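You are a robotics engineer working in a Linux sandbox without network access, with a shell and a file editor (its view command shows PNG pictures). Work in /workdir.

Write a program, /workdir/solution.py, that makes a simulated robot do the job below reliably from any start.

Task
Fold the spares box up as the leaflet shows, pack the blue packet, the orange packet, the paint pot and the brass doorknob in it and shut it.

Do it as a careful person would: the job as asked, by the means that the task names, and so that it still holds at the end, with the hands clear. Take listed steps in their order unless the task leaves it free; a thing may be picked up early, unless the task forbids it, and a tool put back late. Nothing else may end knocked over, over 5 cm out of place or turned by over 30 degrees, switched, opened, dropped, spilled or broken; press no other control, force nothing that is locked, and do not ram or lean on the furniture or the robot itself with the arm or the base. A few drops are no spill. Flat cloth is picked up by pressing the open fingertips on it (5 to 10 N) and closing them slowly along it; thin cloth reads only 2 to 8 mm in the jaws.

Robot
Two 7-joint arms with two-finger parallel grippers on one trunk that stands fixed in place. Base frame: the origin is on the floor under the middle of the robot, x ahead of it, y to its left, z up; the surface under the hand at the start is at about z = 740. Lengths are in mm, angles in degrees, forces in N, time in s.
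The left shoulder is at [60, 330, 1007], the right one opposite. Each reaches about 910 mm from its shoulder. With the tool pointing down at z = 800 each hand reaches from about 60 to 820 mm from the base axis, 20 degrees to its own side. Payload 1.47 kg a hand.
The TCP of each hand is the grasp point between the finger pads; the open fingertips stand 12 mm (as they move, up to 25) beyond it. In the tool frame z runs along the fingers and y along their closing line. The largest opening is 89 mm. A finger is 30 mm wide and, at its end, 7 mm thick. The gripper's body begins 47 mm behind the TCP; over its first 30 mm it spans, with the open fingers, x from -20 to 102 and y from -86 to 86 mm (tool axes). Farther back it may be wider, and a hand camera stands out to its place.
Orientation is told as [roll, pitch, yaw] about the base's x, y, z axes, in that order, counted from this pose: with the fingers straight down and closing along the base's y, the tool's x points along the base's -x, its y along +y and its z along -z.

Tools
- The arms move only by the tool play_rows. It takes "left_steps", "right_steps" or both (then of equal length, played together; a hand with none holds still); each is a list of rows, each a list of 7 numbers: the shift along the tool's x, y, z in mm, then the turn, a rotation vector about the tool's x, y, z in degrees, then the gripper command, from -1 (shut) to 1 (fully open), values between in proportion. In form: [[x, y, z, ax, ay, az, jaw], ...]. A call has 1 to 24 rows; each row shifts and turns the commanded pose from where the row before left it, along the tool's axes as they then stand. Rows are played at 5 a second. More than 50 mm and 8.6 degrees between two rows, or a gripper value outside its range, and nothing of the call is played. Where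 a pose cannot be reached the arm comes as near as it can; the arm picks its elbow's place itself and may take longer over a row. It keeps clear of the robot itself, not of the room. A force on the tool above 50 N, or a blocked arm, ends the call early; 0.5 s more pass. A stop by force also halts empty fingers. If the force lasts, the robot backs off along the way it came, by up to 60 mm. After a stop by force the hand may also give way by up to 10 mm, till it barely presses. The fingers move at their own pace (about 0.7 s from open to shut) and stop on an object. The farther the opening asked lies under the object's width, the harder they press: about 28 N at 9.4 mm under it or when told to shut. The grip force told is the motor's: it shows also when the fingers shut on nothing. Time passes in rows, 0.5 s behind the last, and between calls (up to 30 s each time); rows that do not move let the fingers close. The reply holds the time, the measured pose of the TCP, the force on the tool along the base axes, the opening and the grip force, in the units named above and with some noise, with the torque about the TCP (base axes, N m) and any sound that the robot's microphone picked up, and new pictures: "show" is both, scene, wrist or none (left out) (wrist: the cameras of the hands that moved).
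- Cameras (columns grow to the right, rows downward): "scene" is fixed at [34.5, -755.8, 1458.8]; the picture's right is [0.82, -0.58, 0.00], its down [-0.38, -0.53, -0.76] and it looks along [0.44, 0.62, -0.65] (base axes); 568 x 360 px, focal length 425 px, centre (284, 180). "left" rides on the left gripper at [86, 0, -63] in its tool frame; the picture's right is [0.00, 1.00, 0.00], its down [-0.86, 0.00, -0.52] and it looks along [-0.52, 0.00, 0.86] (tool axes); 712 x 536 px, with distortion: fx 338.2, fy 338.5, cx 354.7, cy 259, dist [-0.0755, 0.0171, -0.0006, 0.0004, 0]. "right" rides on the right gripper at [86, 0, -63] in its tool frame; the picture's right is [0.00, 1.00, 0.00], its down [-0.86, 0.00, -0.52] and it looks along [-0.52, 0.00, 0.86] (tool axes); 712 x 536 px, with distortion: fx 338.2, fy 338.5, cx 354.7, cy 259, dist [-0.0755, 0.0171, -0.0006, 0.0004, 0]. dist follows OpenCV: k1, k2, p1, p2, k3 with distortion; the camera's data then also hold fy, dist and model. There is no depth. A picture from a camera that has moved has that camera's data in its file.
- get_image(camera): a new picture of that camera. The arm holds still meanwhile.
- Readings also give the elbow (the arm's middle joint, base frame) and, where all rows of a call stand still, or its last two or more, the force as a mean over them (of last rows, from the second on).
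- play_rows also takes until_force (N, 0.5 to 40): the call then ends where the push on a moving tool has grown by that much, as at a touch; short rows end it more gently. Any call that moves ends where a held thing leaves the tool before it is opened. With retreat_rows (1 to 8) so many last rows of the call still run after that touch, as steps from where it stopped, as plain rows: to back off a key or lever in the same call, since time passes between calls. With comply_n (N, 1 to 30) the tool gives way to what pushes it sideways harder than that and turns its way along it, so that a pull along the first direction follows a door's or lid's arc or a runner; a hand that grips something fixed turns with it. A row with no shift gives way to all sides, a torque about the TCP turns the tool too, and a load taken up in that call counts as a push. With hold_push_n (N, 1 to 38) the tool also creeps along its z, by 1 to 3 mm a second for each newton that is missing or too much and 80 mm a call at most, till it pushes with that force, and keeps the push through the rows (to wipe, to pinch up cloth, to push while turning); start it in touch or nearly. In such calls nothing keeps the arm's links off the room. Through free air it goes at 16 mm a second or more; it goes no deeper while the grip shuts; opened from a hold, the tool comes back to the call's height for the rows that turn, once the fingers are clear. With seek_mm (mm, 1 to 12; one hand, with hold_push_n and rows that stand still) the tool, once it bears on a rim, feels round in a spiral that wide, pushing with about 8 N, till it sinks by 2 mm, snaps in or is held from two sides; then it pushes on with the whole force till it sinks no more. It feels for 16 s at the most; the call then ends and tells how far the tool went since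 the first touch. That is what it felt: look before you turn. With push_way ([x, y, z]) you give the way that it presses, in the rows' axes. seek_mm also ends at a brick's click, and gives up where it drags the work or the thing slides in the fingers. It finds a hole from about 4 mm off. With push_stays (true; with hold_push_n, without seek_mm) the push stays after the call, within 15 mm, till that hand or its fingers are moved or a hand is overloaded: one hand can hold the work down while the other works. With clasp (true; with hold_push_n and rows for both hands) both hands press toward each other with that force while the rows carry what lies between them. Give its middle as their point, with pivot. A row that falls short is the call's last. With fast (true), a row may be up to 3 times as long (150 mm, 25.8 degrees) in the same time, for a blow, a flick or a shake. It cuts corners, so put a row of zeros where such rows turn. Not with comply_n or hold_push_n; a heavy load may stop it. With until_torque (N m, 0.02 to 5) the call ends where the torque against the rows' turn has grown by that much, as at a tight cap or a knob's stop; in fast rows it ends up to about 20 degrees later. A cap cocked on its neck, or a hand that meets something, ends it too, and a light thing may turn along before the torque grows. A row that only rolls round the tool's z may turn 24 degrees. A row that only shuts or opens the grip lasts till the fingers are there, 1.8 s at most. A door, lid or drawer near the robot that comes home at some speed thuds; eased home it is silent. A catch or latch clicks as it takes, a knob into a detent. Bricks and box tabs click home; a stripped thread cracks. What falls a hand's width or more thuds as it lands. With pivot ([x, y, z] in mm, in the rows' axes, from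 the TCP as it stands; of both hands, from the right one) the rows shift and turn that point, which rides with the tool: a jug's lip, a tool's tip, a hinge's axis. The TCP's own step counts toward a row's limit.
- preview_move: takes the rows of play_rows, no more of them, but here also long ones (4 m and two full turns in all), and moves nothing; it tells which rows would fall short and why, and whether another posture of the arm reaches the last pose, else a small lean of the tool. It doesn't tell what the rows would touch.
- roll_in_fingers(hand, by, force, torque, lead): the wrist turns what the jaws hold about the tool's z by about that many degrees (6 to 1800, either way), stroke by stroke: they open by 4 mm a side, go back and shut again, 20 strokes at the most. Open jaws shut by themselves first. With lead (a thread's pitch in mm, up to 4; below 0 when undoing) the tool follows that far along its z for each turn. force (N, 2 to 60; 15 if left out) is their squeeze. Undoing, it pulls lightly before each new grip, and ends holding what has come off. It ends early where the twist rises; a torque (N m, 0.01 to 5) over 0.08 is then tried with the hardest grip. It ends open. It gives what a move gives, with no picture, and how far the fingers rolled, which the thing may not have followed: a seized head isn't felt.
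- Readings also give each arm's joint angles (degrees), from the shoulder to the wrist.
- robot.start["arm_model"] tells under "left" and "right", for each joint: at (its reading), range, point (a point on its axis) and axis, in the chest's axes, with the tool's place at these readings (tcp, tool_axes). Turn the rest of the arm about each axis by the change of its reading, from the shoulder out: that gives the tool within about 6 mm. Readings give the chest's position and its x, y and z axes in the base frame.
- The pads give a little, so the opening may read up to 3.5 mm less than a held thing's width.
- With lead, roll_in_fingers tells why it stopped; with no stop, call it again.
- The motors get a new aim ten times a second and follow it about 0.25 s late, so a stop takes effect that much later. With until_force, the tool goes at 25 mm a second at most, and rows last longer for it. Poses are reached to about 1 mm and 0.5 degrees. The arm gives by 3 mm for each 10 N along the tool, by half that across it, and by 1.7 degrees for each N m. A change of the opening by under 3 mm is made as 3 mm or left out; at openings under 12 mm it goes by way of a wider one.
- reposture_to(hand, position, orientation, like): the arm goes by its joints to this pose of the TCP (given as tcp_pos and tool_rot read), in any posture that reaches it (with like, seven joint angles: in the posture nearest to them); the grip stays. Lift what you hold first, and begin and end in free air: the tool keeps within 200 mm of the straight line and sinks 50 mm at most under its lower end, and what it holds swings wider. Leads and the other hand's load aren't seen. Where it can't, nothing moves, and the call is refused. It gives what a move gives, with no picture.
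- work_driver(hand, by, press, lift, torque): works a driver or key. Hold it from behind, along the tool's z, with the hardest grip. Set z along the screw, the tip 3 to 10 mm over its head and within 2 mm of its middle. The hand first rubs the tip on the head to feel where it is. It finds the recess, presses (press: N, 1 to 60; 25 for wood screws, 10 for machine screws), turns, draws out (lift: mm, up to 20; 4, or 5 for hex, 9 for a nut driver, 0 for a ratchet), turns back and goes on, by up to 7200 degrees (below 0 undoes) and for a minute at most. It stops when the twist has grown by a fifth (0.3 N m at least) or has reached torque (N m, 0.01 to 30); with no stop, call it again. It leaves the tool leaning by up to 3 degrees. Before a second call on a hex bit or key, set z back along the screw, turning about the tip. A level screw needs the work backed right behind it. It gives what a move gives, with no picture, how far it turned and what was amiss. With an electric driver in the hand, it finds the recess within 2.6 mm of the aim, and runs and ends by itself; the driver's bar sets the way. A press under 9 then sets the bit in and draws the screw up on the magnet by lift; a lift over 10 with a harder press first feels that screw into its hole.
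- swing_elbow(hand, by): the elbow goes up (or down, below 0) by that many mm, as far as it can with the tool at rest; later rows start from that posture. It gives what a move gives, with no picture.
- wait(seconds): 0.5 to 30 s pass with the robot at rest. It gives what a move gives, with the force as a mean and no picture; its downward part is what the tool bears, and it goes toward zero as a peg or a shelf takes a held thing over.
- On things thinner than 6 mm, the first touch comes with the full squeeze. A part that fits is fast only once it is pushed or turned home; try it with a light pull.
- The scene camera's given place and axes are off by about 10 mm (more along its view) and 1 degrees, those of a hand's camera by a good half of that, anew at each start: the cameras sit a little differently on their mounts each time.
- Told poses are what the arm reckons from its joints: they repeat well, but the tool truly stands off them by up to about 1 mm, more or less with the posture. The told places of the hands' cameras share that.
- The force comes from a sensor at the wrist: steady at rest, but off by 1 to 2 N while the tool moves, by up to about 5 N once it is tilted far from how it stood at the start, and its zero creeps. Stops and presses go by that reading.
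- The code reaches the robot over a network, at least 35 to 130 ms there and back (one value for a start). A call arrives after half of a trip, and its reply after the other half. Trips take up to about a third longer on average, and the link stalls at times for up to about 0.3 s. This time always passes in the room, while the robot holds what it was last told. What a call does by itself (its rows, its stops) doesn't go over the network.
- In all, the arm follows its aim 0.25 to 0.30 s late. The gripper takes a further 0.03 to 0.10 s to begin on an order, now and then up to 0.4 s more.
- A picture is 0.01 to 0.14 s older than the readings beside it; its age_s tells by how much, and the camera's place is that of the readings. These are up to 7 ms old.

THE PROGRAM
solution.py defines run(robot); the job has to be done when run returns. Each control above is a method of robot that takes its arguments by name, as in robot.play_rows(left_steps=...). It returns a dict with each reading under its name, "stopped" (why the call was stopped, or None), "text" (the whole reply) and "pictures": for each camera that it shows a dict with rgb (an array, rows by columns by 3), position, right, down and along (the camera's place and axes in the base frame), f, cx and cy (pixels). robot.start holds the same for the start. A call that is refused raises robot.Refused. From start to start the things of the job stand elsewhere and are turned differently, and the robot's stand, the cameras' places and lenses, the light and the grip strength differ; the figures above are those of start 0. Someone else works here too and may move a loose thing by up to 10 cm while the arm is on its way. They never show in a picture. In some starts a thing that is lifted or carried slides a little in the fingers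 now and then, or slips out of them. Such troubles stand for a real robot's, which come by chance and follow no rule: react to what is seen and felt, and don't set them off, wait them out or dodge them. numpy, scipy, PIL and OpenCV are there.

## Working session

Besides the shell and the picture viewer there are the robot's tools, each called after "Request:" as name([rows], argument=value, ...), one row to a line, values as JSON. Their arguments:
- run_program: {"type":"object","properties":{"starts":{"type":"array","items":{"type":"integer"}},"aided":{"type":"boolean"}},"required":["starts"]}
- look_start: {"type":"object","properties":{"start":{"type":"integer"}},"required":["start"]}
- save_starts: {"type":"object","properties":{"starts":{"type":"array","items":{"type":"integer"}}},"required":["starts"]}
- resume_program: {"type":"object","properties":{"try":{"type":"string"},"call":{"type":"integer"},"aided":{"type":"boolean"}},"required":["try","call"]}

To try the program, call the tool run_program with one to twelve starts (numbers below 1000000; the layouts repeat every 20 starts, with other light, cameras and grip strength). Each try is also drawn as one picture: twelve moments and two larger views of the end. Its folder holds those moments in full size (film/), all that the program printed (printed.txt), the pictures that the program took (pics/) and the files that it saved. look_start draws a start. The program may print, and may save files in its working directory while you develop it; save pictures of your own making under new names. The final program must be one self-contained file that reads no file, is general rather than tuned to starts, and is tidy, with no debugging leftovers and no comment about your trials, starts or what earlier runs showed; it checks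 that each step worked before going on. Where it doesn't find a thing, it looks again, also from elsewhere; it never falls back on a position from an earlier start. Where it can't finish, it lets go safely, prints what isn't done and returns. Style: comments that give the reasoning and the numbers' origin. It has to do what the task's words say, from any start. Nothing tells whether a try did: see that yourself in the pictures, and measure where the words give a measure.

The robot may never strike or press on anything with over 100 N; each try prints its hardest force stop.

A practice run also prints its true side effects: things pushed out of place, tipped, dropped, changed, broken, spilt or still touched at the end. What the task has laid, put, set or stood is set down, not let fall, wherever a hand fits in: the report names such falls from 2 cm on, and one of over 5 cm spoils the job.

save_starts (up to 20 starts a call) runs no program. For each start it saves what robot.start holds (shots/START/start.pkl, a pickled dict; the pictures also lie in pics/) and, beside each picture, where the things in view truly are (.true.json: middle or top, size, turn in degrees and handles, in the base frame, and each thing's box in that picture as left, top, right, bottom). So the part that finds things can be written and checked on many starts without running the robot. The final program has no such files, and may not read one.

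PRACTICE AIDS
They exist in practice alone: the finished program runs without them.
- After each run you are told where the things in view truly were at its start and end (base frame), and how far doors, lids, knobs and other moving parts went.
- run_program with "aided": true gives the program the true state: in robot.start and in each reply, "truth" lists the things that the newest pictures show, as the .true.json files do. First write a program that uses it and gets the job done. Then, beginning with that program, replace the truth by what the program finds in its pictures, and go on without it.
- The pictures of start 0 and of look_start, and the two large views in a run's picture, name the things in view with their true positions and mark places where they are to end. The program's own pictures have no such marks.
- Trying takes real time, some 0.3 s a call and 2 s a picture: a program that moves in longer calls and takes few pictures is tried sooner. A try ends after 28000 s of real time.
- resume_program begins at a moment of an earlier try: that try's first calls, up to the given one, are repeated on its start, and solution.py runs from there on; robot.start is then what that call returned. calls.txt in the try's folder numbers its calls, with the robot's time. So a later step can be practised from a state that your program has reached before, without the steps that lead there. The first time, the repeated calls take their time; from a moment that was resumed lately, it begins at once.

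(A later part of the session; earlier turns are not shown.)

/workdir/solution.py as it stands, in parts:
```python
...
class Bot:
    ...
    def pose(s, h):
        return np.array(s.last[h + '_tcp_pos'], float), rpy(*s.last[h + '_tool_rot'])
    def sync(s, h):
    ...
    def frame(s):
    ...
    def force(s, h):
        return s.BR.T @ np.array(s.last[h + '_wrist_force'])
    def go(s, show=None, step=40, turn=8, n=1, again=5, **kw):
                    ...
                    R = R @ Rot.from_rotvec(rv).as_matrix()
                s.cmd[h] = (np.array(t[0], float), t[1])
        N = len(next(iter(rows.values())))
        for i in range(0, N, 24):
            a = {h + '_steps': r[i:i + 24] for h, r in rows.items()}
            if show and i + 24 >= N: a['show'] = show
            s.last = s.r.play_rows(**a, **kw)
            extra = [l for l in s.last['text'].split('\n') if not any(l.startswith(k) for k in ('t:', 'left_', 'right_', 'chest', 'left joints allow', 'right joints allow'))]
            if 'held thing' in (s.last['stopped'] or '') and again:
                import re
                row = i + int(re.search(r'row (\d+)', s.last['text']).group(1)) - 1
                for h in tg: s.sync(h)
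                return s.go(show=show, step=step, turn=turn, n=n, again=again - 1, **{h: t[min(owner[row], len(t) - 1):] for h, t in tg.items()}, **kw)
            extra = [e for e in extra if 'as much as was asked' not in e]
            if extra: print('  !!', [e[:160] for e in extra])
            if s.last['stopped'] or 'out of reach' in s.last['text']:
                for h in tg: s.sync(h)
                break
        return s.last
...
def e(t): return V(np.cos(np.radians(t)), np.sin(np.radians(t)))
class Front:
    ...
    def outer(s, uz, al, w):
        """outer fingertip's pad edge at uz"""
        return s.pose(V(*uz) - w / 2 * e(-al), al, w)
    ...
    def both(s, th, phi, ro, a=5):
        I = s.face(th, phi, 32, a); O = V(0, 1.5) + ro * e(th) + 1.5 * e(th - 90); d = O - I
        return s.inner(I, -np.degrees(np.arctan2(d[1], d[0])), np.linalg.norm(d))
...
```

View /workdir/a.png

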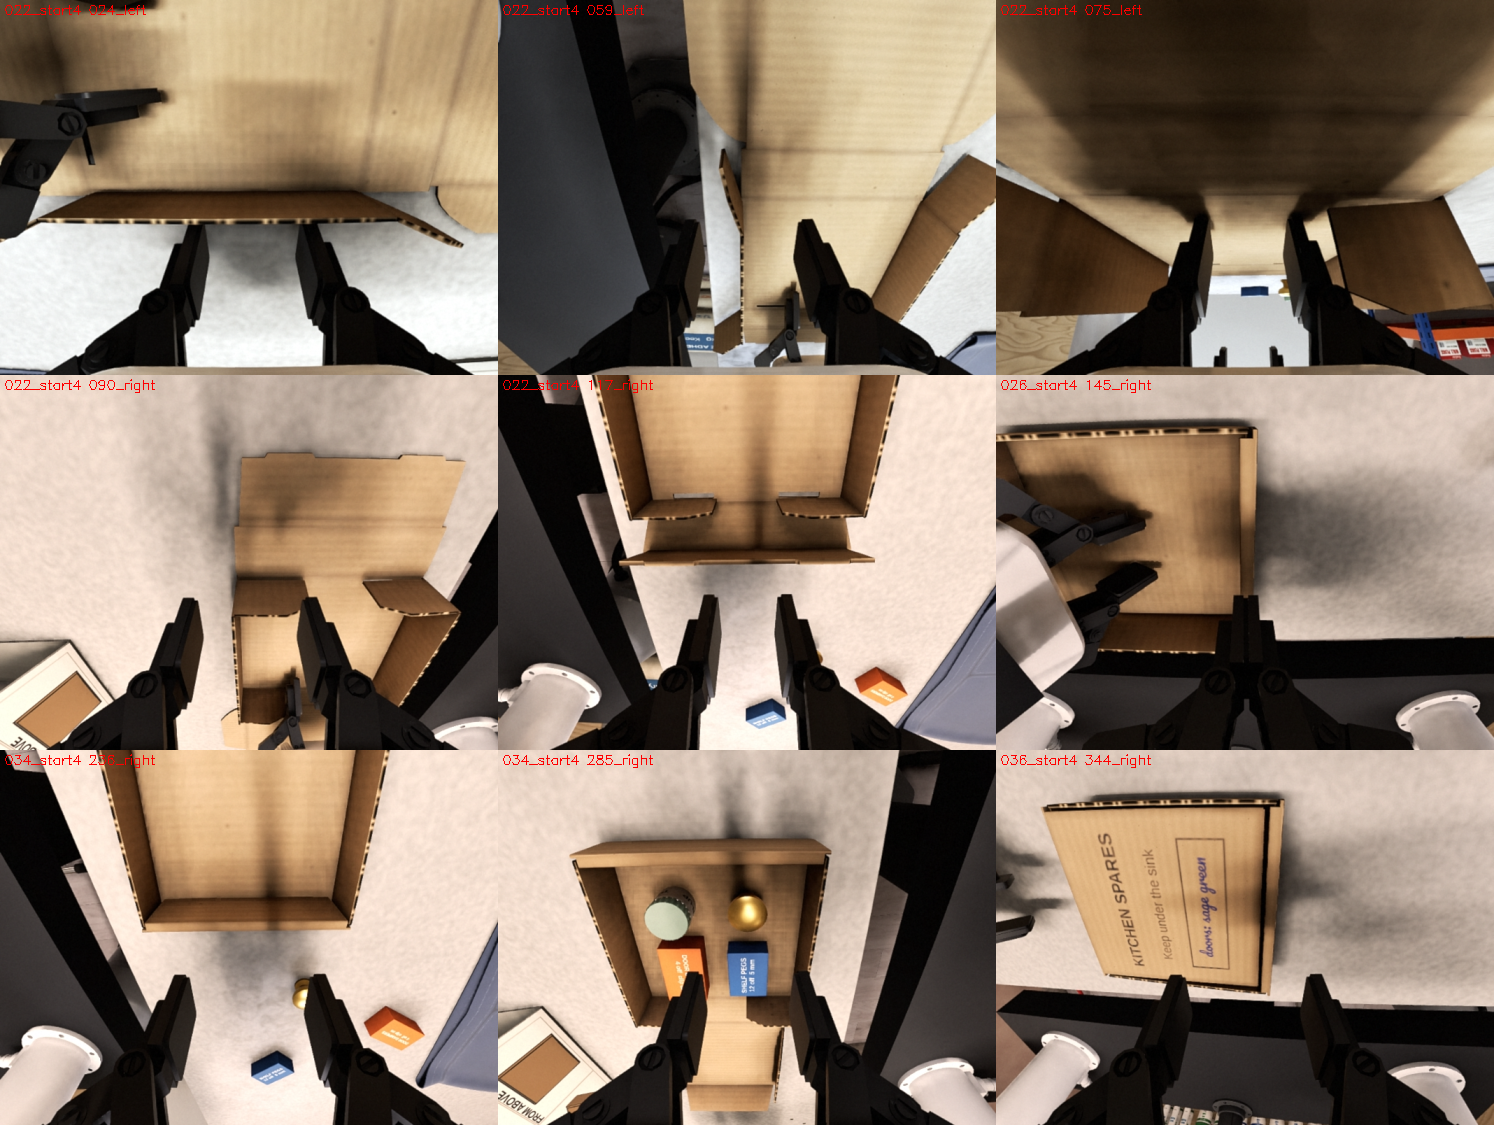

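```bash
cd /workdir; mkdir -p src; cat > src/a_core.py <<'EOF'
"""Fold the spares box, pack the four things in it and shut it.

Lengths are in mm, angles in degrees, forces in N.  The box's own frame has its origin on the table under the
middle of the base, y toward the lid and x toward the side that is farther from the robot.
"""
import re

import cv2
import numpy as np
from scipy.optimize import least_squares
from scipy.spatial.transform import Rotation

X, Y, Z = np.eye(3)
HANDS = ('left', 'right')
SHOULDER = {'left': np.array([60.0, 330.0]), 'right': np.array([60.0, -330.0])}
TABLE = 740.0
# A wrist nearer than about 180 mm to its own shoulder's axis meets the upper arm.
ARM_ROOM = 200.0
# A finger is 30 mm wide and 7 mm thick at its end.
HALF_FINGER, FINGER_THICK = 15.0, 7.0
FULL_OPEN = 89.0


class Trouble(Exception):
    """A step went wrong in a way that another go may mend."""


class GiveUp(Exception):
    """A step could not be done."""


def vec(*a):
    return np.array(a, float)


def unit(deg):
    return vec(np.cos(np.radians(deg)), np.sin(np.radians(deg)))


def turn(axis, deg):
    return Rotation.from_rotvec(np.radians(deg) * np.asarray(axis, float)).as_matrix()


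def down(yaw):
    """The tool's axes with the fingers straight down.  The camera is at -x for yaw 0, at -y for 90, and so on."""
    return turn(Z, yaw) @ np.diag([-1.0, 1.0, -1.0])


def tip_depth(width):
    """How far the fingertips stand beyond the TCP: they swing on 55 mm links, from 12 mm (open) to 25 mm."""
    return np.sqrt(55.0 ** 2 - (width / 2 - 9.0) ** 2) - 29.9


class Frame:
    """A place on the table with a heading."""

    def __init__(self, x, y, yaw):
        self.origin, self.yaw, self.axes = vec(x, y, TABLE), yaw, turn(Z, yaw)

    def world(self, p):
        return self.origin + np.asarray(p, float) @ self.axes.T

    def local(self, p):
        return (np.asarray(p, float) - self.origin) @ self.axes

    def child(self, x, y, yaw):
        return Frame(*self.world((x, y, 0))[:2], self.yaw + yaw)

    def aim(self, p, axes, width, edge=0.0):
        """The waypoint that puts the middle of the fingertips (moved by edge along the tool's x) at p."""
        axes = self.axes @ axes
        return self.world(p) - axes @ vec(edge, 0, tip_depth(width)), axes, width


WORLD = Frame(0, 0, 0)


class Arms:
    """Turns waypoints (TCP, tool axes, opening) into rows and keeps track of what was commanded."""

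    def __init__(self, robot):
        self.robot, self.reply = robot, robot.start
        self.command = {}
        self.opening = {h: self.width(h) for h in HANDS}
        self.holding = {}
        self.sync(*HANDS)

    def pose(self, hand):
        axes = Rotation.from_euler('xyz', self.reply[hand + '_tool_rot'], degrees=True).as_matrix() @ down(0)
        return vec(*self.reply[hand + '_tcp_pos']), axes

    def width(self, hand):
        return self.reply[hand + '_width']

    def force(self, hand):
        return vec(*self.reply[hand + '_wrist_force'])

    def tip(self, hand, edge=0.0):
        p, axes = self.pose(hand)
        return p + axes @ vec(edge, 0, tip_depth(self.width(hand)))

    def sync(self, *hands):
        for hand in hands:
            self.command[hand] = self.pose(hand)

    def shifted(self, hand, by=(0, 0, 0), width=None):
        p, axes = self.command[hand]
        return p + by, axes, self.opening[hand] if width is None else width

    @staticmethod
    def unpack(hand, p, axes):
        """Place, lean and yaw.  The last joint allows one turn, which begins at the bearing from the shoulder."""
        normal = np.cross(-Z, axes[:, 2])
        lean = normal * np.arctan2(np.linalg.norm(normal), -axes[2, 2]) / max(np.linalg.norm(normal), 1e-9)
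        upright = Rotation.from_rotvec(-lean).as_matrix() @ axes
        yaw = np.degrees(np.arctan2(-upright[0, 1], upright[1, 1]))
        dx, dy = p[:2] - SHOULDER[hand]
        bearing = np.degrees(np.arctan2(dy, dx)) - 10
        return np.r_[p, np.degrees(lean), bearing + (yaw - bearing) % 360]

    def plan(self, paths, step, swing, rows):
        """The rows of each hand, and for each row the number of the waypoint that it leads to."""
        plan, leads_to = {h: [] for h in paths}, []
        for k in range(max(map(len, paths.values()))):
            legs, count = {}, rows
            for hand, path in paths.items():
                p, axes, self.opening[hand] = path[min(k, len(path) - 1)]
                a = self.unpack(hand, *self.command[hand])
                d = self.unpack(hand, p, axes) - a
                legs[hand] = a, d
                count = max(count, np.linalg.norm(d[:3]) / step, np.linalg.norm(d[3:]) / swing)
            count = int(np.ceil(count - 1e-6))
            leads_to += [k] * count
            for hand, (a, d) in legs.items():
                jaw = float(np.clip(2 * self.opening[hand] / FULL_OPEN - 1, -1, 1))
                for i in range(1, count + 1):
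                    q = a + d * i / count
                    (p0, axes0), axes = self.command[hand], turn(q[3:6], 1) @ down(q[6])
                    twist = Rotation.from_matrix(axes0.T @ axes).as_rotvec(degrees=True)
                    plan[hand].append([*map(float, axes0.T @ (q[:3] - p0)), *map(float, twist), jaw])
                    self.command[hand] = q[:3], axes
        return plan, leads_to

    def move(self, step=40, swing=7.5, rows=1, left=None, right=None, carrying=False, **options):
        """Go through the waypoints, at least `rows` rows to each.  True if until_force ended it by a touch."""
        paths = {h: p if isinstance(p, list) else [p] for h, p in zip(HANDS, (left, right)) if p is not None}
        for _ in range(6):
            plan, leads_to = self.plan(paths, step, swing, rows)
            for first in range(0, len(leads_to), 24):
                steps = {h + '_steps': r[first:first + 24] for h, r in plan.items()}
                self.reply = self.robot.play_rows(**steps, **options)
                stop, text = self.reply['stopped'] or '', self.reply['text']
                if stop or 'out of reach' in text:
                    break
            else:
                return False
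            self.sync(*paths)
            if 'as was asked' in stop:
                return True
            if 'held thing' not in stop or carrying:
                raise Trouble(stop or re.search(r'.*out of reach.*', text).group())
            # Card that springs out from between the fingers also counts as a lost load: just go on.
            k = leads_to[first + int(re.search(r'row (\d+)', stop).group(1)) - 1]
            paths = {h: p[min(k, len(p) - 1):] for h, p in paths.items()}
        raise Trouble('the move keeps being stopped')

    def pause(self, hand, seconds, width=None):
        self.move(rows=round(5 * seconds), **{hand: self.shifted(hand, width=width)})

    def travel(self, clear=90, **goals):
        """Up till the fingertips are `clear` over the table, across, and down to the goals in free air."""
        paths = {}
        for hand, (p, axes, width) in goals.items():
            self.holding.pop(hand, None)
            rise = max(0, TABLE + clear - self.tip(hand)[2])
            over = max(0, TABLE + clear - (p + axes[:, 2] * tip_depth(width))[2])
            paths[hand] = [self.shifted(hand, rise * Z), (p + over * Z, axes, width), (p, axes, width)]
            if not over:
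                paths[hand].pop()
        self.move(48, **paths)
        # In free air the tool is where it is told to be, so this takes out what earlier contacts left over.
        self.sync(*goals)

    def hold(self, hand, goal, push=25, against=(0, 0, 0)):
        """Press the work down on the table with one hand, and keep pressing."""
        p, axes, width = goal
        self.travel(**{hand: (p + 4 * Z, axes, width)})
        self.holding[hand] = push, self.force(hand)
        self.press(hand, vec(0, 0, 0), 6)
        self.brace(hand, against)

    def brace(self, hand, against):
        """Load the holding hand sideways against a coming push, so that its give doesn't let the card slide.

        Pressing with a leaning tool leaves a sideways force too.  Arm and fingers give 1 mm for each 1.8 N."""
        lacking = self.force(hand) - self.holding[hand][1] - against
        self.press(hand, lacking * (1, 1, 0) / 1.8, 3)

    def press(self, hand, by, rows):
        way = [float(v) for v in self.command[hand][1].T @ -Z]
        self.move(rows=rows, hold_push_n=self.holding[hand][0], push_way=way, push_stays=True,
                  **{hand: self.shifted(hand, by)})
        self.sync(hand)

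    def reposture(self):
        """Both arms elbow up over their own halves of the table, whichever way their wrists were wound."""
        for hand, side in zip(HANDS, (1, -1)):
            self.reply = self.robot.reposture_to(hand=hand, position=[430, 250 * side, 1050], orientation=[0, 0, 180],
                                                 like=[12, -20, 0, 120, 0, 78, 12])
            self.sync(hand)


EOF
cat > src/c_job.py <<'EOF'
class Lever:
    """One hand turning one panel up about its crease.

    Its frame has the crease as the y axis and x (called u) pointing out along the flat panel.  The fingers stand
    side by side along the panel's edge and push with their narrow faces."""

    def __init__(self, arms, hand, frame, length, width, camera_in=True):
        self.arms, self.hand, self.frame, self.length, self.width = arms, hand, frame, length, width
        self.axes, self.edge = down(0 if camera_in else 180), HALF_FINGER * (1 if camera_in else -1)
        self.felt = vec(0, 0, 0)

    def at(self, u, z, lean=0, twist=0, rock=0):
        """The foremost of the fingertips' inner corners at u, the lowest at z."""
        tilt = turn(Z, twist) @ turn(X, rock) @ turn(Y, lean)
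        corners = np.outer((-1, 1), tilt[:, 1]) * (self.width / 2 + 4)
        p = vec(u - corners[:, 0].min(), 0, z - corners[:, 2].min()) + self.felt
        return self.frame.aim(p, tilt @ self.axes, self.width, self.edge)

    def move(self, path, *args, **options):
        return self.arms.move(*args, **{self.hand: path}, **options)

    def tip(self):
        return self.frame.local(self.arms.tip(self.hand, self.edge))

    def touch(self, goal, force):
        touched = self.move(goal, 1, until_force=force)
        self.arms.sync(self.hand)
        return touched

    def pry(self, push, room=7):
        """Get the fingertips 4.5 mm below the edge of a flat panel.

        No finger fits under 3 mm of card.  So one finger presses on the cut edge and lifts it by friction as the
        hand rocks; then the other, still down on the table, takes over, and the first comes down beside it."""
        length = self.length
        self.arms.travel(**{self.hand: self.at(length + room, 5, 0, 3)})
        self.move(self.at(length + 7, 5, 0, 3))
        self.touch(self.at(length + 7, -1.5, 0, 3), 2.5)
        floor = self.tip()[2]
        self.move(self.at(length + 5, floor, 0, 3))
        if not self.touch(self.at(length - 9, floor, 0, 3), 4):
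            raise Trouble('the edge is not felt')
        self.felt = vec(self.tip()[0] - (self.width / 2 + 3) * unit(3)[1] - length, 0, floor)
        u = length - 3.5
        self.move(self.at(u, 0, 0, 3), 2)
        lacking = push - self.arms.force(self.hand) @ self.frame.axes[:, 0]
        if lacking > 1:
            u -= min(3.5, lacking / 1.5)
            self.move(self.at(u, 0, 0, 3), 2)
        self.move(self.at(u, 0.5, 0, 3, 5.5), swing=2)
        self.move([self.at(u, 0.5, 0, 0, 5.5), self.at(u, 0.5, 0, -3, 5.5)], swing=1.5)
        self.move([self.at(u, 0.5, 0, -3, 0), self.at(u, 0.5, 0, 0, 0)], swing=3)

    def arc(self, angle):
        """The fingers behind the panel's edge when it stands at this angle.

        While the panel is low, they lean by 18 degrees so that their faces lift, and press in by a few mm."""
        lean = np.interp(angle, [7, 20, 60, 100], [0, 18, 18, 8])
        overlap = np.interp(angle, [40, 70], [4.5, 9])
        press = np.interp(angle, [7, 15, 30, 60], [4.5, 4, 3, 2.5])
        face = max(90 - lean, angle)
        u, z = (0, HALF) + self.length * unit(angle) + HALF * unit(angle - 90) - overlap * unit(face) \
            - press * unit(face - 90)
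        return self.at(u, max(z, 0.5 + 31 * unit(lean)[1]), lean)

    def raise_to(self, start, top, push):
        """From where the panel stands (start) round to top."""
        if start < 20:
            self.pry(push)
            start = 12
        else:
            p, axes, width = self.arc(min(start, 80) - 8)
            self.arms.travel(**{self.hand: (p + 22 * self.frame.axes[:, 0], axes, width)})
            start = min(start, 80) - 8
        angles = [*np.arange(start, min(top, 66), 6), *np.arange(max(start, 68), top - 3, 9.4), top]
        self.move([self.arc(a) for a in angles])

    def crease(self, start, top, push):
        """Bend to top and hold: after 4 s a crease keeps 0.65 of its bend beyond 12 degrees."""
        self.raise_to(start, top, push)
        self.arms.pause(self.hand, 4.2)
        free = min(80, 0.65 * (top - 12) - 15)
        u = self.length * unit(free)[0] + 16
        self.move([self.arc(a) for a in np.linspace(top - 12, free, 4)] + [self.at(u, 40, 5), self.at(u, 80)])


class Job:
    def __init__(self, robot):
        self.arms = Arms(robot)
        self.eyes = Eyes(robot, self.arms)
        self.doing = 'finding the blank'

    @property
    def box(self):
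        return self.eyes.box

    def view(self, hand, x, y, z, yaw, width=50, panel=None):
        """Look at the box from this place in its frame; that renews its pose and measures the panel's angle."""
        self.arms.travel(**{hand: self.box.aim((x, y, z), down(yaw), width)})
        return self.eyes.watch(hand, panel)

    def hold(self, hand, y, lean, yaw, push=25, against=(0, 0, 0), z=CARD, width=40):
        """Hold the box down on its middle line; the wrist leans by `lean` toward the front, out of the way."""
        goal = self.box.aim((0, y, z + HALF_FINGER * abs(unit(lean)[1])), turn(X, lean) @ down(yaw), width)
        self.arms.hold(hand, goal, push, self.box.axes @ against)

    def brace(self, hand, against):
        self.arms.brace(hand, self.box.axes @ against)

    # ---- making room ----

    def workplace(self):
        """Where the blank is to lie: square, as near as the table allows, so that the hands stay clear of what
        stands behind it, and so far to the right that the left wrist has room at the lid's near wing."""
        x = max(355, self.eyes.table_edge + 110)
        wrist = x - 228 - SHOULDER['left'][0]
        y = SHOULDER['left'][1] - WING_AT - np.sqrt(max(0, ARM_ROOM ** 2 - wrist ** 2))
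        return Frame(x, min(y, 10), 0)

    def stages(self, goal):
        box = self.box
        count = int(max(np.linalg.norm(goal.origin - box.origin) / 25, abs(goal.yaw - box.yaw) / 3)) + 1
        return [Frame(*q) for q in np.linspace([*box.origin[:2], box.yaw], [*goal.origin[:2], goal.yaw], count + 1)]

    def in_the_way(self, p, goal):
        """Whether a thing at p would be met by the sliding blank, or by the fingers that work round it."""
        p = vec(*p[:2], TABLE)
        x, y, _ = goal.local(p)
        return (abs(x) < 240 and y > -285) or \
            any(abs(x) < 185 and y > -240 for x, y, _ in (f.local(p) for f in self.stages(goal)))

    def make_room(self, goal):
        self.doing = 'making room for the blank'
        for _ in range(12):
            things = self.eyes.things
            names = [n for n in things if self.in_the_way(things[n].origin, goal)]
            if not names:
                return
            name = min(names, key=lambda n: things[n].origin[1])
            others = [things[n].origin[:2] for n in things if n != name]
            spots = [vec(x, y) for x in np.arange(max(300, self.eyes.table_edge + 70), self.eyes.table_edge + 340, 15)
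                     for y in np.arange(goal.origin[1] - 310, -600, -15)]
            spots = [s for s in spots if not self.in_the_way(s + (0, 20), goal)
                     and min(np.linalg.norm(s - o) for o in others) > 100 and self.eyes.is_bare(s)]
            if not spots:
                raise GiveUp('there is no free place for the ' + name)
            spot = min(spots, key=lambda s: np.linalg.norm(s - things[name].origin[:2]))
            try:
                self.carry(name, Frame(*spot, 180), 0, 45)
            except Trouble:
                self.recover()
        raise GiveUp('the things stay in the way')

    def slide_blank(self, goal):
        """Cage the blank between two shut hands and move it.

        A pressing finger grips card no better than the table does.  So the left hand stands in the notch between
        a back ear and a wing, and the right one, across the diagonal, between a front ear and the inner wall."""
        notch = self.box.world((-128, 158, 0))
        near = notch[0] > self.eyes.table_edge + 15 and np.linalg.norm(notch[:2] - SHOULDER['left']) > ARM_ROOM
        side = -1 if near else 1

        def cage(frame, slack, z):
            return {'left': frame.aim((side * (127 + slack), 157.3 + 0.45 * slack, z), down(90 - 65 * side), 0),
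                    'right': frame.aim((-side * (100.2 + 0.7 * slack), -155.2 - 0.7 * slack, z), down(180), 0)}

        self.arms.travel(60, **cage(self.box, 11, 10))
        self.arms.move(4, **cage(self.box, 11, 0.5))
        self.arms.move(4, **cage(self.box, 0, 0.5))
        path = [cage(frame, 0, 0.5) for frame in self.stages(goal)] + [cage(goal, 0, 0.5)] * 2 + [cage(goal, 6, 0.5)]
        self.arms.move(**{h: [p[h] for p in path] for h in HANDS})
        self.eyes.box = goal
        self.arms.move(**cage(goal, 6, 60))

    # ---- carrying ----

    def grip_yaw(self, name):
        thing = self.eyes.things[name]
        length, width, _ = THINGS[name]
        yaws = np.arange(100, 281, 15) if length == width else 100 + (thing.yaw - 100) % 180 + vec(0)
        others = [t.origin for n, t in self.eyes.things.items() if n != name]

        def room(yaw):
            fingers = [Frame(*thing.origin[:2], yaw).world((0, s * (width / 2 + 16), 0)) for s in (-1, 1)]
            return min(75, min(np.linalg.norm(f - o) for f in fingers for o in others)) - abs(yaw - 180) / 100
        return max(yaws, key=room)

    def carry(self, name, place, floor, clear):
        """Take a thing by its narrow sides, carry it with its foot `clear` over the table and set it down."""
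        arms, width = self.arms, THINGS[name][1]
        yaw = self.grip_yaw(name)
        arms.travel(right=Frame(*self.eyes.things[name].origin[:2], yaw).aim((35, 0, 110), down(0), width + 26))
        self.eyes.spot(name)
        yaw = self.grip_yaw(name)
        here = Frame(*self.eyes.things[name].origin[:2], yaw)
        arms.travel(right=here.aim((0, 0, 50), down(0), width + 26))
        # 4 mm under the width holds with 10 to 19 N, which the cartons bear.
        grip = width - 4
        low = here.aim((0, 0, 5), down(0), grip)[:2] + (width + 26,)
        if arms.move(20, right=low, until_force=8):
            raise Trouble('the fingers came down on something')
        arms.pause('right', 1, grip)
        if arms.width('right') < width - 2.8:
            raise Trouble('the grip is empty')
        path = [here.aim((0, 0, 5 + clear), down(0), grip), place.aim((0, 0, 5 + clear), down(0), grip),
                place.aim((0, 0, floor + 13), down(0), grip)]
        arms.move(30, right=path, carrying=True)
        arms.move(2, right=place.aim((0, 0, floor + 1), down(0), grip), until_force=3)
        arms.sync('right')
        arms.pause('right', 0.6, width + 14)
        arms.move(right=arms.shifted('right', 75 * Z))
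        self.eyes.things[name] = place

    # ---- folding ----

    def fold_side(self, side):
        panel = ('side', side)
        yaw = 90 - 90 * side
        self.view('left', 120 * side, 60, 130, yaw)
        self.brace('right', (-4 * side, 0, 0))
        Lever(self.arms, 'left', self.box.child(BASE_X * side, 20, yaw), WALL, 50).crease(0, 162, 7.5)
        return self.view('left', 100 * side, 60, 130, yaw, panel=panel)

    def fold_ear(self, hand, side, end):
        """Sweep the ear round with one finger, then squeeze it back against its side between both."""
        box = self.box

        def at(out, along, width, z=17):
            return box.aim((side * (BASE_X + out + width / 2), end * (EAR_Y + along + HALF_FINGER), z), down(270), width)

        def behind(angle, radius, width):
            along, inward = radius * unit(angle) + HALF * unit(angle - 90)
            return at(np.interp(angle, [70, 100], [FINGER_THICK + 2, 0]) - inward, along, width)

        # Bending the side over has splayed the ear outward by up to 40 degrees.
        self.arms.travel(75, **{hand: at(56, 22, 0, 60)})
        sweep = [behind(a, 36, w) for a, w in zip(range(0, 121, 20), (0, 0, 18, 35, 52, 52, 52))]
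        self.arms.move(24, **{hand: [at(56, 22, 0), at(30, 26, 0)] + sweep})
        top = 157
        squeeze = behind(top, 42, 42 * unit(top)[1] - HALF * unit(top)[0] + HALF)
        self.arms.move(rows=17, **{hand: squeeze})
        self.arms.move(**{hand: [behind(120, 36, 52)] * 2})
        self.arms.move(**{hand: [behind(90, 36, 52), at(-36, 24, 52), at(-36, 24, 52, 85)]})
        return self.view(hand, 45 * side, end * EAR_Y - 16, 110, 270, panel=('ear', side, end))

    def raise_front(self):
        """Stand the front wall up against the ears and push its upper part over them, to crease the wall's top."""
        self.view('right', 0, -190, 130, 270, 30)
        lever = Lever(self.arms, 'right', self.box.child(0, -BASE_Y, -90), 100.4, 30)
        lever.raise_to(0, 84, 5)
        lever.felt[0] = 0
        over = [(0, RIM) + 43 * unit(90 + a) + HALF * unit(a) for a in (10, 25, 45, 65, 85)] + [(-58, 46), (-58, 35)]
        lever.move([lever.at(*p) for p in over], rows=4)
        self.arms.pause('right', 3)
        lever.move([lever.at(-55, 55), lever.at(-30, 95), lever.at(10, 120)], 20)
        return self.view('right', 0, -150, 130, 270, 44, panel=('front',))

    def roll_front(self):
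        """Astride the front wall, draw the inner wall down and against the ears till its tabs are in the slots."""
        box, arms = self.box, self.arms

        def at(y, z, width):
            """The inner finger's pad at y from the front wall's crease."""
            return box.aim((0, y - BASE_Y - width / 2, z), down(180), width)

        arms.travel(125, right=at(-36, 125, 44))
        arms.move(15, right=[at(y, z, 44) for y, z in ((-50, 110), (-45, 80), (0, 78), (20, 70), (33, 54))])
        arms.move(rows=2, right=[at(y, z, y + 3) for y, z in ((38, 39), (38, 28), (35, 19), (30, 13), (27, 10))])
        # The tabs scrape over the base on their way; a rising finger lifts them instead of jamming them.
        arms.move(rows=5, right=[at(y, z, y + 2) for y, z in ((23, 14), (19, 18), (15, 21), (11, 24), (7, 26))])
        arms.move(rows=6, right=at(3.4, 27, 0))
        arms.move(rows=5, right=at(3.4, 14, 0), until_force=30)
        arms.move(rows=3, right=at(23.4, 22, 40))
        arms.move(right=at(23.4, 75, 40))
        arms.move(rows=4, right=at(3.4, 60, 0))
        arms.move(3, right=at(3.4, 40, 0), until_force=25)
        arms.move(right=at(3.4, 75, 0))
        return self.view('right', 0, -110, 130, 270, panel=('front',))

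    def fold_wing(self, side):
        yaw = 90 - 90 * side
        self.view('left', 120 * side, 260, 130, yaw, 40)
        self.brace('right', (-4 * side, 0, 0))
        Lever(self.arms, 'left', self.box.child(WING_X * side, WING_AT, yaw), 40.8, 40).crease(0, 163, 6)
        return self.view('left', 100 * side, 260, 130, yaw, panel=('wing', side))

    def fold_flap(self):
        """The flap is only half creased: springing against the inner wall, it is what keeps the lid shut."""
        self.view('left', 0, 320, 130, 270, 40)
        self.brace('right', (0, -4, 0))
        Lever(self.arms, 'left', self.box.child(0, FLAP_Y, 90), FLAP, 40, False).crease(0, 108, 6)
        return self.view('left', 0, 320, 130, 270, panel=('flap',))

    # ---- shutting ----

    def shut(self):
        arms = self.arms
        self.view('left', 0, 300, 130, 90, 40)
        self.hold('right', -BASE_Y - 3.4, 10, 90, 28, z=RIM + HALF, width=60)
        reach = FLAP_Y - BASE_Y + HALF
        lever = Lever(arms, 'left', self.box.child(0, BASE_Y, 90), reach, 40)
        lever.pry(7.5, 35)

        def under(angle, lean, overlap, press):
            edge = (0, HALF) + reach * unit(angle) + HALF * unit(angle - 90)
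            return lever.at(*(edge - overlap * unit(max(90 - lean, angle)) - press * unit(-lean)), lean)

        def on_lid(angle, radius, lean):
            corner = min(0, 2 * HALF_FINGER * unit(-lean) @ unit(angle))
            return lever.at(*((0, RIM) + radius * unit(90 + angle) + (HALF - corner) * unit(angle)), lean)

        # Leaning far, the fingers carry the lid on their faces; pressed along itself it would buckle at its crease.
        lever.move([under(*q) for q in ((3, 10, 4.5, 4), (5, 24, 5, 3), (8, 42, 8, 1), (15, 50, 18, 0), (30, 50, 25, 0),
                                        (45, 48, 25, 0), (60, 40, 25, 0), (75, 28, 25, 0))])
        lever.felt[0] = 0
        lever.move([on_lid(0, 140, 25), on_lid(22, 140, 30)], 20)
        arms.travel(62, right=self.box.aim((0, -200, 62), down(90), 60))
        arms.travel(right=self.box.aim((0, -200, 130), down(180), 60))
        lever.move([on_lid(*q) for q in ((40, 125, 40), (55, 100, 50), (68, 75, 50), (73, 70, 50))], 10)
        self.eyes.watch('right', ('lid',))

        def astride(y, z, lean, width):
            """The lower finger's pad at (y, z); the upper one is to rest on the lid."""
            return self.box.aim((0, *((y, z) + width / 2 * unit(lean))), turn(X, lean) @ down(180), width)

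        arms.move(20, right=[astride(-150, 105, 25, 51), astride(-108, 95, 25, 51), astride(-104, 79, 25, 51)])
        lever.move([lever.at(-20, 110, 50), lever.at(25, 80, 50), lever.at(16, 38, 50)], 20)
        lever.move(lever.at(1, 38, 50), 4)
        arms.move(rows=5, right=[astride(-92, 74, 25, 51), astride(-79, 70, 25, 51), astride(-79, 59, 25, 52),
                                 astride(-79, 59, 25, 40), astride(-79, 59, 25, 29)])
        upper = (-79, 59) + 29 * unit(25)
        arms.move(rows=3, right=[astride(*(upper - w * unit(8)), 8, w) for w in (29, 60)])
        arms.move(4, right=astride(*((upper[0], RIM + 0.5) - 60 * unit(8)), 8, 60), until_force=12)
        arms.pause('right', 4)
        arms.move(15, right=arms.shifted('right', 70 * Z))
        lever.move(lever.at(60, 60, 50))
        arms.travel(left=self.box.aim((0, 300, 200), down(90), 40))
        return self.view('right', -60, -100, 170, 180, panel=('lid',))

    def recover(self):
        for hand in HANDS:
            self.arms.sync(hand)
            self.arms.move(right=self.arms.shifted('right', 90 * Z, 80))

    def work(self):
        arms, eyes = self.arms, self.eyes
        arms.reposture()
        eyes.survey()
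        goal = self.workplace()
        arms.travel(left=WORLD.aim((350, 380, 250), down(90), 40))
        self.make_room(goal)
        self.slide_blank(goal)
        arms.travel(right=self.box.aim((0, -150, 130), down(90), 40))
        self.view('left', 0, 150, 200, 90)
        self.hold('right', -40, 30, 90)
        for side in (1, -1):
            self.fold_side(side)
        for side in (-1, 1):
            self.fold_ear('left', side, 1)
        self.view('right', 0, -190, 130, 270)
        self.hold('left', 55, -30, 270)
        for side in (-1, 1):
            self.fold_ear('right', side, -1)
        self.raise_front()
        self.hold('left', 0, -30, 270, 35)
        self.roll_front()
        self.view('left', 0, 300, 130, 90, 40)
        self.hold('right', 160, 42, 270)
        for side in (1, -1):
            self.fold_wing(side)
        self.fold_flap()
        arms.travel(left=self.box.aim((0, 380, 150), down(180), 40))
        self.view('right', 0, -60, 150, 270)
        for name, (x, y) in PLACES.items():
            self.carry(name, self.box.child(x, y, 270), CARD, 60)
        self.view('right', 0, -40, 150, 270)
        self.shut()


EOF
cat > src/b_stub.py <<'EOF'
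CARD, HALF = 3.0, 1.5
BASE_X, BASE_Y, WALL, RIM, EAR_Y, WING_X, FLAP_Y, FLAP, WING_AT = 86.5, 91.6, 48.1, 49.6, 88.2, 82.2, 313.0, 40.5, 232
THINGS = {'orange packet': (70, 42, 24), 'blue packet': (58, 40, 22), 'paint pot': (37, 37, 36), 'brass doorknob': (34, 34, 30)}
PLACES = {'orange packet': (35, 35), 'blue packet': (-35, 35), 'paint pot': (35, -35), 'brass doorknob': (-35, -35)}
import pickle
EDGES = {(424,-71):280,(384,-38):220,(411,221):195,(484,-136):365,(361,74):240,(340,207):195,(412,110):180,(349,213):210,(374,136):185,(382,44):225,(329,220):195,(411,55):230,(400,136):240,(386,21):225,(389,170):190,(398,208):185,(448,-17):280,(375,12):230,(349,135):195,(401,130):205}
class Eyes:
    def __init__(s, robot, arms):
        s.robot, s.arms, s.things, s.log, s.all = robot, arms, {}, [], {}
        s.take(robot.start)
    def take(s, r):
        th = {t['name'].replace('spares box ', ''): t for t in r.get('truth', [])}; s.all.update(th)
        for n in THINGS:
            if n in th: s.things[n] = Frame(*th[n]['centre'][:2], th[n]['yaw'])
        est = []
        for n, loc in (('right front ear', (111.25, -88.2)), ('left front ear', (-111.25, -88.2)), ('right back ear', (111.25, 88.2)), ('left back ear', (-111.25, 88.2)), ('front wall', (0, -91.6)), ('back wall', (0, 91.6)), ('left side', (-86.5, 0)), ('right side', (86.5, 0)), ('lid', (0, 139.7)), ('lid flap', (0, 313)), ('right lid wing', (82.2, 226.6)), ('left lid wing', (-82.2, 226.6))):
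            if n in th and abs(th[n]['pivot'][2] - 741.5) < 1.1: est.append((loc, th[n]['pivot'][:2]))
        if 'spares box' in th: est.append(((0, 0), th['spares box']['centre'][:2]))
        if len(est) > 2:
            A = np.array([e[0] for e in est], float); B = np.array([e[1] for e in est], float)
            a = A - A.mean(0); b = B - B.mean(0)
            yaw = np.degrees(np.arctan2((a[:, 0] * b[:, 1] - a[:, 1] * b[:, 0]).sum(), (a * b).sum()))
            s.box = Frame(*(B.mean(0) - turn(Z, yaw)[:2, :2] @ A.mean(0)), yaw)
        return th
    def snap(s, hand, tag):
        r = s.robot.get_image(camera=hand); th = s.take(r)
        pic = dict(r['pictures'][hand]); pic['rgb'] = cv2.imencode('.png', pic['rgb'])[1]
        pickle.dump(dict(hand=hand, tag=tag, pic=pic, truth=dict(s.all), now=th, box=(*s.box.origin[:2], s.box.yaw), poses={h: (*s.arms.pose(h), s.arms.width(h)) for h in HANDS}), open(f'v{len(s.log):02d}.pkl', 'wb')); s.log.append(tag)
        return th
    def survey(s):
        for h in HANDS: s.snap(h, 'home')
        s.table_edge = EDGES[min(EDGES, key=lambda k: np.linalg.norm(s.box.origin[:2] - k))]
        for yaw, z in ((270, 260), (180, 150), (90, 200)):
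            s.arms.travel(left=s.box.aim((0, 230, z), down(yaw), 89), right=s.box.aim((0, -110, z), down(yaw), 89))
            for h in HANDS: s.snap(h, 'cal')
        s.arms.travel(right=WORLD.aim((s.table_edge + 230, -430, 280), down(180), 89)); s.snap('right', 'things')
    def is_bare(s, p): return True
    def spot(s, name): s.snap('right', name)
    def watch(s, hand, panel=None):
        th = s.snap(hand, panel)
        if panel:
            lr = {1: 'right', -1: 'left'}
            n = {'side': lambda: [lr[panel[1]] + ' side'], 'ear': lambda: [lr[panel[1]] + (' back ear' if panel[2] > 0 else ' front ear')], 'front': lambda: ['front wall', 'wall top', 'inner wall', 'left side', 'right side'], 'wing': lambda: [lr[panel[1]] + ' lid wing'], 'flap': lambda: ['lid flap'], 'lid': lambda: ['back wall', 'lid', 'lid flap']}[panel[0]]()
            print(panel[0], *[th.get(k, {}).get('now') for k in n], '(%.0f %.0f %.1f)' % (*s.box.origin[:2], s.box.yaw), end='; ')
EOF
cat > src/d_run_dbg.py <<'EOF'
def run(robot):
    import traceback
    job = Job(robot)
    try: job.work()
    except (Trouble, GiveUp) as e:
        print('\nFAILED', str(e)[:250], [f'{f.name}:{f.lineno}' for f in traceback.extract_tb(e.__traceback__)][1:], job.arms.pose('left')[0], job.arms.pose('right')[0])
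EOF
cat src/a_core.py src/b_stub.py src/c_job.py src/d_run_dbg.py > solution.py; python3 -m py_compile solution.py
```

```text
(no output)
```

Request:
run_program(starts=[3,6,10], aided=true)

```text
start 3: the program ran to its end; ended at 401 s after 213 calls; force stops 0; side effects: none; picture: runs/039_start3/film.png
truly, at the start (base frame, mm): spares box middle [484.0, -136.0, 741.0], turned 27.0 degrees; blue packet middle [485.0, -519.0, 751.0], turned -165.0 degrees; spares box inside top [483.0, -135.0, 743.0], turned 27.0 degrees; orange packet middle [407.0, -416.0, 752.0], turned 46.0 degrees; paint pot middle [573.0, -592.0, 758.0], turned 27.0 degrees; brass doorknob middle [521.0, -420.0, 755.0], turned 72.0 degrees; spares box back wall middle [431.0, -33.0, 741.0], turned to -0.0 degrees (shut 90.0, open 0.0); spares box right back ear middle [530.0, 16.0, 741.0], turned to 0.0 degrees (shut 90.0, open 0.0); spares box lid middle [381.0, 65.0, 741.0], turned to -0.0 degrees (shut 90.0, open 0.0); spares box right side middle [582.0, -86.0, 741.0], turned to 0.0 degrees (shut 90.0, open 0.0); spares box left back ear middle [333.0, -84.0, 741.0], turned to 0.0 degrees (shut 90.0, open 0.0); spares box right lid wing middle [469.0, 114.0, 741.0], turned to 0.0 degrees (shut 90.0, open 0.0); spares box left side middle [385.0, -187.0, 741.0], turned to 0.0 degrees (shut 90.0, open 0.0); spares box left lid wing middle [290.0, 22.0, 741.0], turned to 0.0 degrees (shut 90.0, open 0.0); spares box left front ear middle [439.0, -291.0, 741.0], turned to -0.0 degrees (shut 90.0, open 0.0); spares box front wall middle [536.0, -240.0, 741.0], turned to -0.0 degrees (shut 90.0, open 0.0)
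truly, at the end (base frame, mm): spares box middle [480.0, -38.0, 741.0], turned 6.0 degrees; blue packet middle [513.0, -586.0, 751.0], turned -163.0 degrees; spares box inside top [480.0, -37.0, 743.0], turned 6.0 degrees; paint pot middle [573.0, -592.0, 758.0], turned 27.0 degrees; brass doorknob middle [521.0, -420.0, 755.0], turned 72.0 degrees; spares box lid flap middle [447.0, 281.0, 759.0], turned to 63.5 degrees (shut 90.0, open 0.0); spares box right lid wing middle [536.0, 198.0, 760.0], turned to 94.4 degrees (shut 90.0, open 0.0); spares box left lid wing middle [376.0, 182.0, 760.0], turned to 95.3 degrees (shut 90.0, open 0.0); spares box lid middle [457.0, 187.0, 742.0], turned to -0.0 degrees (shut 90.0, open 0.0); spares box back wall middle [468.0, 77.0, 742.0], turned to 0.0 degrees (shut 90.0, open 0.0); spares box right back ear middle [530.0, 58.0, 766.0], turned to 85.3 degrees (shut 90.0, open 0.0); spares box left back ear middle [411.0, 45.0, 765.0], turned to 85.8 degrees (shut 90.0, open 0.0); spares box left front ear middle [432.0, -132.0, 765.0], turned to 89.6 degrees (shut 90.0, open 0.0); spares box wall top middle [489.0, -126.0, 790.0], turned to 87.2 degrees (shut 90.0, open 0.0); spares box inner wall middle [488.0, -123.0, 766.0], turned to 91.9 degrees (shut 90.0, open 0.0); spares box right side middle [566.0, -29.0, 766.0], turned to 89.1 degrees (shut 90.0, open 0.0)
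truly, parts that move: spares box back wall turns from 90 (shut) to 0 (open) degrees: -0 at the start, -0.1 to -0 on the way, 0 at the end; spares box right back ear turns from 90 (shut) to 0 (open) degrees: 0 at the start, -33 to 157.1 on the way, 85.3 at the end; spares box lid turns from 90 (shut) to 0 (open) degrees: -0 at the start, -0 to 0.5 on the way, -0 at the end; spares box right side turns from 90 (shut) to 0 (open) degrees: 0 at the start, 0 to 148.1 on the way, 89.1 at the end; spares box left back ear turns from 90 (shut) to 0 (open) degrees: 0 at the start, -68.4 to 158.5 on the way, 85.8 at the end; spares box right lid wing turns from 90 (shut) to 0 (open) degrees: 0 at the start, 0 to 162.7 on the way, 94.4 at the end; spares box left side turns from 90 (shut) to 0 (open) degrees: 0 at the start, 0 to 157.7 on the way, 90.4 at the end; spares box left lid wing turns from 90 (shut) to 0 (open) degrees: 0 at the start, 0 to 163.9 on the way, 95.3 at the end
side 85.3 (472 -38 6.9); side 90.4 (476 -39 6.3); ear 86.5 (476 -39 6.3); ear 85.4 (476 -39 6.3); ear 85.4 (477 -39 6.2); ear 85.8 (477 -39 6.1); front 51.7 55.4 6.8 90.5 85.7 (478 -38 6.0); front 89.4 87.2 91.9 90.4 89.1 (479 -39 5.8); wing 94.4 (480 -37 6.6); wing 95.3 (480 -38 5.9); flap 63.5 (480 -38 5.9); 
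FAILED the grip is empty ['work:631', 'carry:460'] [441.3 340.5 913. ] [ 485.4 -518.7  769.8]

start 6: the program ran to its end; ended at 378 s after 210 calls; force stops 0; side effects: spares box lid is still touched; spares box left dust is still touched; picture: runs/039_start6/film.png
truly, at the start (base frame, mm): spares box middle [412.0, 110.0, 741.0], turned 4.0 degrees; blue packet middle [434.0, -324.0, 751.0], turned 18.0 degrees; spares box inside top [412.0, 112.0, 743.0], turned 4.0 degrees; orange packet middle [430.0, -229.0, 752.0], turned -52.0 degrees; paint pot middle [245.0, -61.0, 758.0], turned 38.0 degrees; brass doorknob middle [261.0, -203.0, 755.0], turned -50.0 degrees; spares box right side middle [523.0, 117.0, 741.0], turned to 0.0 degrees (shut 90.0, open 0.0); spares box front wall middle [419.0, -5.0, 741.0], turned to -0.0 degrees (shut 90.0, open 0.0); spares box right front ear middle [530.0, 0.0, 741.0], turned to -0.0 degrees (shut 90.0, open 0.0); spares box wall top middle [421.0, -33.0, 741.0], turned to -0.0 degrees (shut 90.0, open 0.0); spares box inner wall middle [423.0, -60.0, 741.0], turned to 0.0 degrees (shut 90.0, open 0.0); spares box back wall middle [405.0, 226.0, 741.0], turned to -0.0 degrees (shut 90.0, open 0.0); spares box left side middle [302.0, 103.0, 741.0], turned to 0.0 degrees (shut 90.0, open 0.0); spares box right back ear middle [515.0, 232.0, 741.0], turned to 0.0 degrees (shut 90.0, open 0.0); spares box left front ear middle [309.0, -14.0, 741.0], turned to -0.0 degrees (shut 90.0, open 0.0); spares box left back ear middle [295.0, 218.0, 741.0], turned to 0.0 degrees (shut 90.0, open 0.0)
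truly, at the end (base frame, mm): spares box middle [384.0, -15.0, 742.0], turned 1.0 degrees; blue packet middle [435.0, -401.0, 751.0], turned 0.0 degrees; spares box inside top [384.0, -13.0, 743.0], turned 1.0 degrees; orange packet middle [330.0, -402.0, 752.0], turned 0.0 degrees; paint pot middle [405.0, -506.0, 758.0], turned 43.0 degrees; brass doorknob middle [300.0, -505.0, 755.0], turned -45.0 degrees; spares box back wall middle [382.0, 101.0, 741.0], turned to -0.1 degrees (shut 90.0, open 0.0); spares box left lid wing middle [280.0, 213.0, 746.0], turned to 10.5 degrees (shut 90.0, open 0.0); spares box left back ear middle [322.0, 74.0, 767.0], turned to 86.0 degrees (shut 90.0, open 0.0); spares box lid middle [380.0, 211.0, 742.0], turned to 0.6 degrees (shut 90.0, open 0.0); spares box right lid wing middle [461.0, 216.0, 761.0], turned to 94.8 degrees (shut 90.0, open 0.0); spares box left side middle [296.0, -16.0, 766.0], turned to 87.2 degrees (shut 90.0, open 0.0); spares box right side middle [473.0, -13.0, 766.0], turned to 84.5 degrees (shut 90.0, open 0.0); spares box lid flap middle [378.0, 317.0, 743.0], turned to 0.0 degrees (shut 90.0, open 0.0); spares box left front ear middle [327.0, -106.0, 767.0], turned to 84.9 degrees (shut 90.0, open 0.0); spares box leaflet middle [645.0, 370.0, 873.0], turned -87.0 degrees
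truly, parts that move: spares box right side turns from 90 (shut) to 0 (open) degrees: 0 at the start, 0 to 151.2 on the way, 84.5 at the end; spares box front wall turns from 90 (shut) to 0 (open) degrees: -0 at the start, -0 to 1.6 on the way, 0.4 at the end; spares box right front ear turns from 90 (shut) to 0 (open) degrees: -0 at the start, -45.4 to 158 on the way, 85.4 at the end; spares box wall top turns from 90 (shut) to 0 (open) degrees: -0 at the start, -0.2 to 0.5 on the way, -0.2 at the end; spares box inner wall turns from 90 (shut) to 0 (open) degrees: 0 at the start, 0 to 0.2 on the way, 0.1 at the end; spares box back wall turns from 90 (shut) to 0 (open) degrees: -0 at the start, -0.1 to -0 on the way, -0.1 at the end; spares box left side turns from 90 (shut) to 0 (open) degrees: 0 at the start, 0 to 157.7 on the way, 87.2 at the end; spares box right back ear turns from 90 (shut) to 0 (open) degrees: 0 at the start, -45.3 to 157.4 on the way, 85.6 at the end
side 85.9 (380 -17 1.8); side 90.0 (382 -17 1.3); ear 86.1 (382 -17 1.3); ear 85.7 (382 -17 1.3); ear 85.0 (382 -17 1.2); ear 85.5 (382 -17 1.0); front 0.3 -0.2 0.1 87.2 84.5 (383 -17 0.8); front 0.4 -0.2 0.1 87.2 84.5 (383 -17 0.8); wing 94.8 (384 -15 1.0); 
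FAILED left hand out of reach, approached as far as the arm can: row 3 (row 3: the arm would meet the robot's body; short by 1.0 mm and 4.0 degrees) ['work:626', 'fold_wing:540', 'crease:336', 'raise_to:332', 'move:276', 'move:161'] [240.2 215.  766.6] [381.4 128.3 770.4]

start 10: the program ran to its end; ended at 417 s after 215 calls; force stops 0; side effects: spares box lid is still touched; spares box left dust is still touched; picture: runs/039_start10/film.png
truly, at the start (base frame, mm): spares box middle [329.0, 220.0, 741.0], turned 2.0 degrees; blue packet middle [401.0, -95.0, 751.0], turned 9.0 degrees; spares box inside top [328.0, 222.0, 743.0], turned 2.0 degrees; orange packet middle [458.0, -276.0, 752.0], turned 106.0 degrees; paint pot middle [296.0, -163.0, 758.0], turned -15.0 degrees; brass doorknob middle [275.0, -232.0, 755.0], turned 76.0 degrees; spares box right side middle [439.0, 223.0, 741.0], turned to 0.0 degrees (shut 90.0, open 0.0); spares box right front ear middle [442.0, 106.0, 741.0], turned to -0.0 degrees (shut 90.0, open 0.0); spares box front wall middle [332.0, 104.0, 741.0], turned to -0.0 degrees (shut 90.0, open 0.0); spares box right back ear middle [436.0, 338.0, 741.0], turned to 0.0 degrees (shut 90.0, open 0.0); spares box wall top middle [332.0, 77.0, 741.0], turned to -0.0 degrees (shut 90.0, open 0.0); spares box back wall middle [325.0, 336.0, 741.0], turned to -0.0 degrees (shut 90.0, open 0.0); spares box inner wall middle [333.0, 50.0, 741.0], turned to 0.0 degrees (shut 90.0, open 0.0); spares box left side middle [218.0, 217.0, 741.0], turned to 0.0 degrees (shut 90.0, open 0.0); spares box left front ear middle [221.0, 100.0, 741.0], turned to -0.0 degrees (shut 90.0, open 0.0); spares box left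 back ear middle [215.0, 332.0, 741.0], turned to 0.0 degrees (shut 90.0, open 0.0)
truly, at the end (base frame, mm): spares box middle [349.0, 82.0, 742.0], turned -13.0 degrees; blue packet middle [526.0, -492.0, 751.0], turned 1.0 degrees; paint pot middle [375.0, -475.0, 758.0], turned -10.0 degrees; brass doorknob middle [302.0, -401.0, 755.0], turned 7.0 degrees; spares box back wall middle [375.0, 194.0, 741.0], turned to -0.1 degrees (shut 90.0, open 0.0); spares box left lid wing middle [303.0, 328.0, 744.0], turned to 6.0 degrees (shut 90.0, open 0.0); spares box right back ear middle [427.0, 156.0, 766.0], turned to 86.2 degrees (shut 90.0, open 0.0); spares box left back ear middle [311.0, 183.0, 765.0], turned to 84.9 degrees (shut 90.0, open 0.0); spares box lid middle [400.0, 302.0, 742.0], turned to 0.4 degrees (shut 90.0, open 0.0); spares box right lid wing middle [479.0, 287.0, 761.0], turned to 94.9 degrees (shut 90.0, open 0.0); spares box left side middle [265.0, 101.0, 766.0], turned to 90.0 degrees (shut 90.0, open 0.0); spares box lid flap middle [424.0, 405.0, 742.0], turned to 0.0 degrees (shut 90.0, open 0.0); spares box leaflet middle [678.0, 446.0, 873.0], turned -88.0 degrees
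truly, parts that move: spares box right side turns from 90 (shut) to 0 (open) degrees: 0 at the start, 0 to 154.1 on the way, 89.7 at the end; spares box right front ear turns from 90 (shut) to 0 (open) degrees: -0 at the start, -55.9 to 156.8 on the way, 89.6 at the end; spares box front wall turns from 90 (shut) to 0 (open) degrees: -0 at the start, -0 to 90.6 on the way, 89.4 at the end; spares box right back ear turns from 90 (shut) to 0 (open) degrees: 0 at the start, -55.9 to 157.8 on the way, 86.2 at the end; spares box wall top turns from 90 (shut) to 0 (open) degrees: -0 at the start, -0 to 98.3 on the way, 93 at the end; spares box back wall turns from 90 (shut) to 0 (open) degrees: -0 at the start, -0.1 to -0 on the way, -0.1 at the end; spares box inner wall turns from 90 (shut) to 0 (open) degrees: 0 at the start, 0 to 108.9 on the way, 86.2 at the end; spares box left side turns from 90 (shut) to 0 (open) degrees: 0 at the start, 0 to 157.3 on the way, 90 at the end
side 87.7 (344 79 -12.3); side 90.4 (346 79 -13.1); ear 85.0 (346 79 -13.0); ear 86.2 (346 79 -13.0); ear 85.4 (346 78 -13.2); ear 85.2 (346 78 -13.0); front 51.6 55.2 7.4 90.0 88.3 (347 79 -13.3); front 89.4 93.0 86.2 90.0 89.7 (347 79 -13.5); wing 94.9 (349 82 -12.9); 
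FAILED left hand out of reach, approached as far as the arm can: row 1 (row 1: the arm would meet the robot's body; short by 1.0 mm and 3.0 degrees) ['work:626', 'fold_wing:540', 'crease:336', 'raise_to:332', 'move:276', 'move:161'] [266.9 338.  764.6] [381.  221.  769.6]
```

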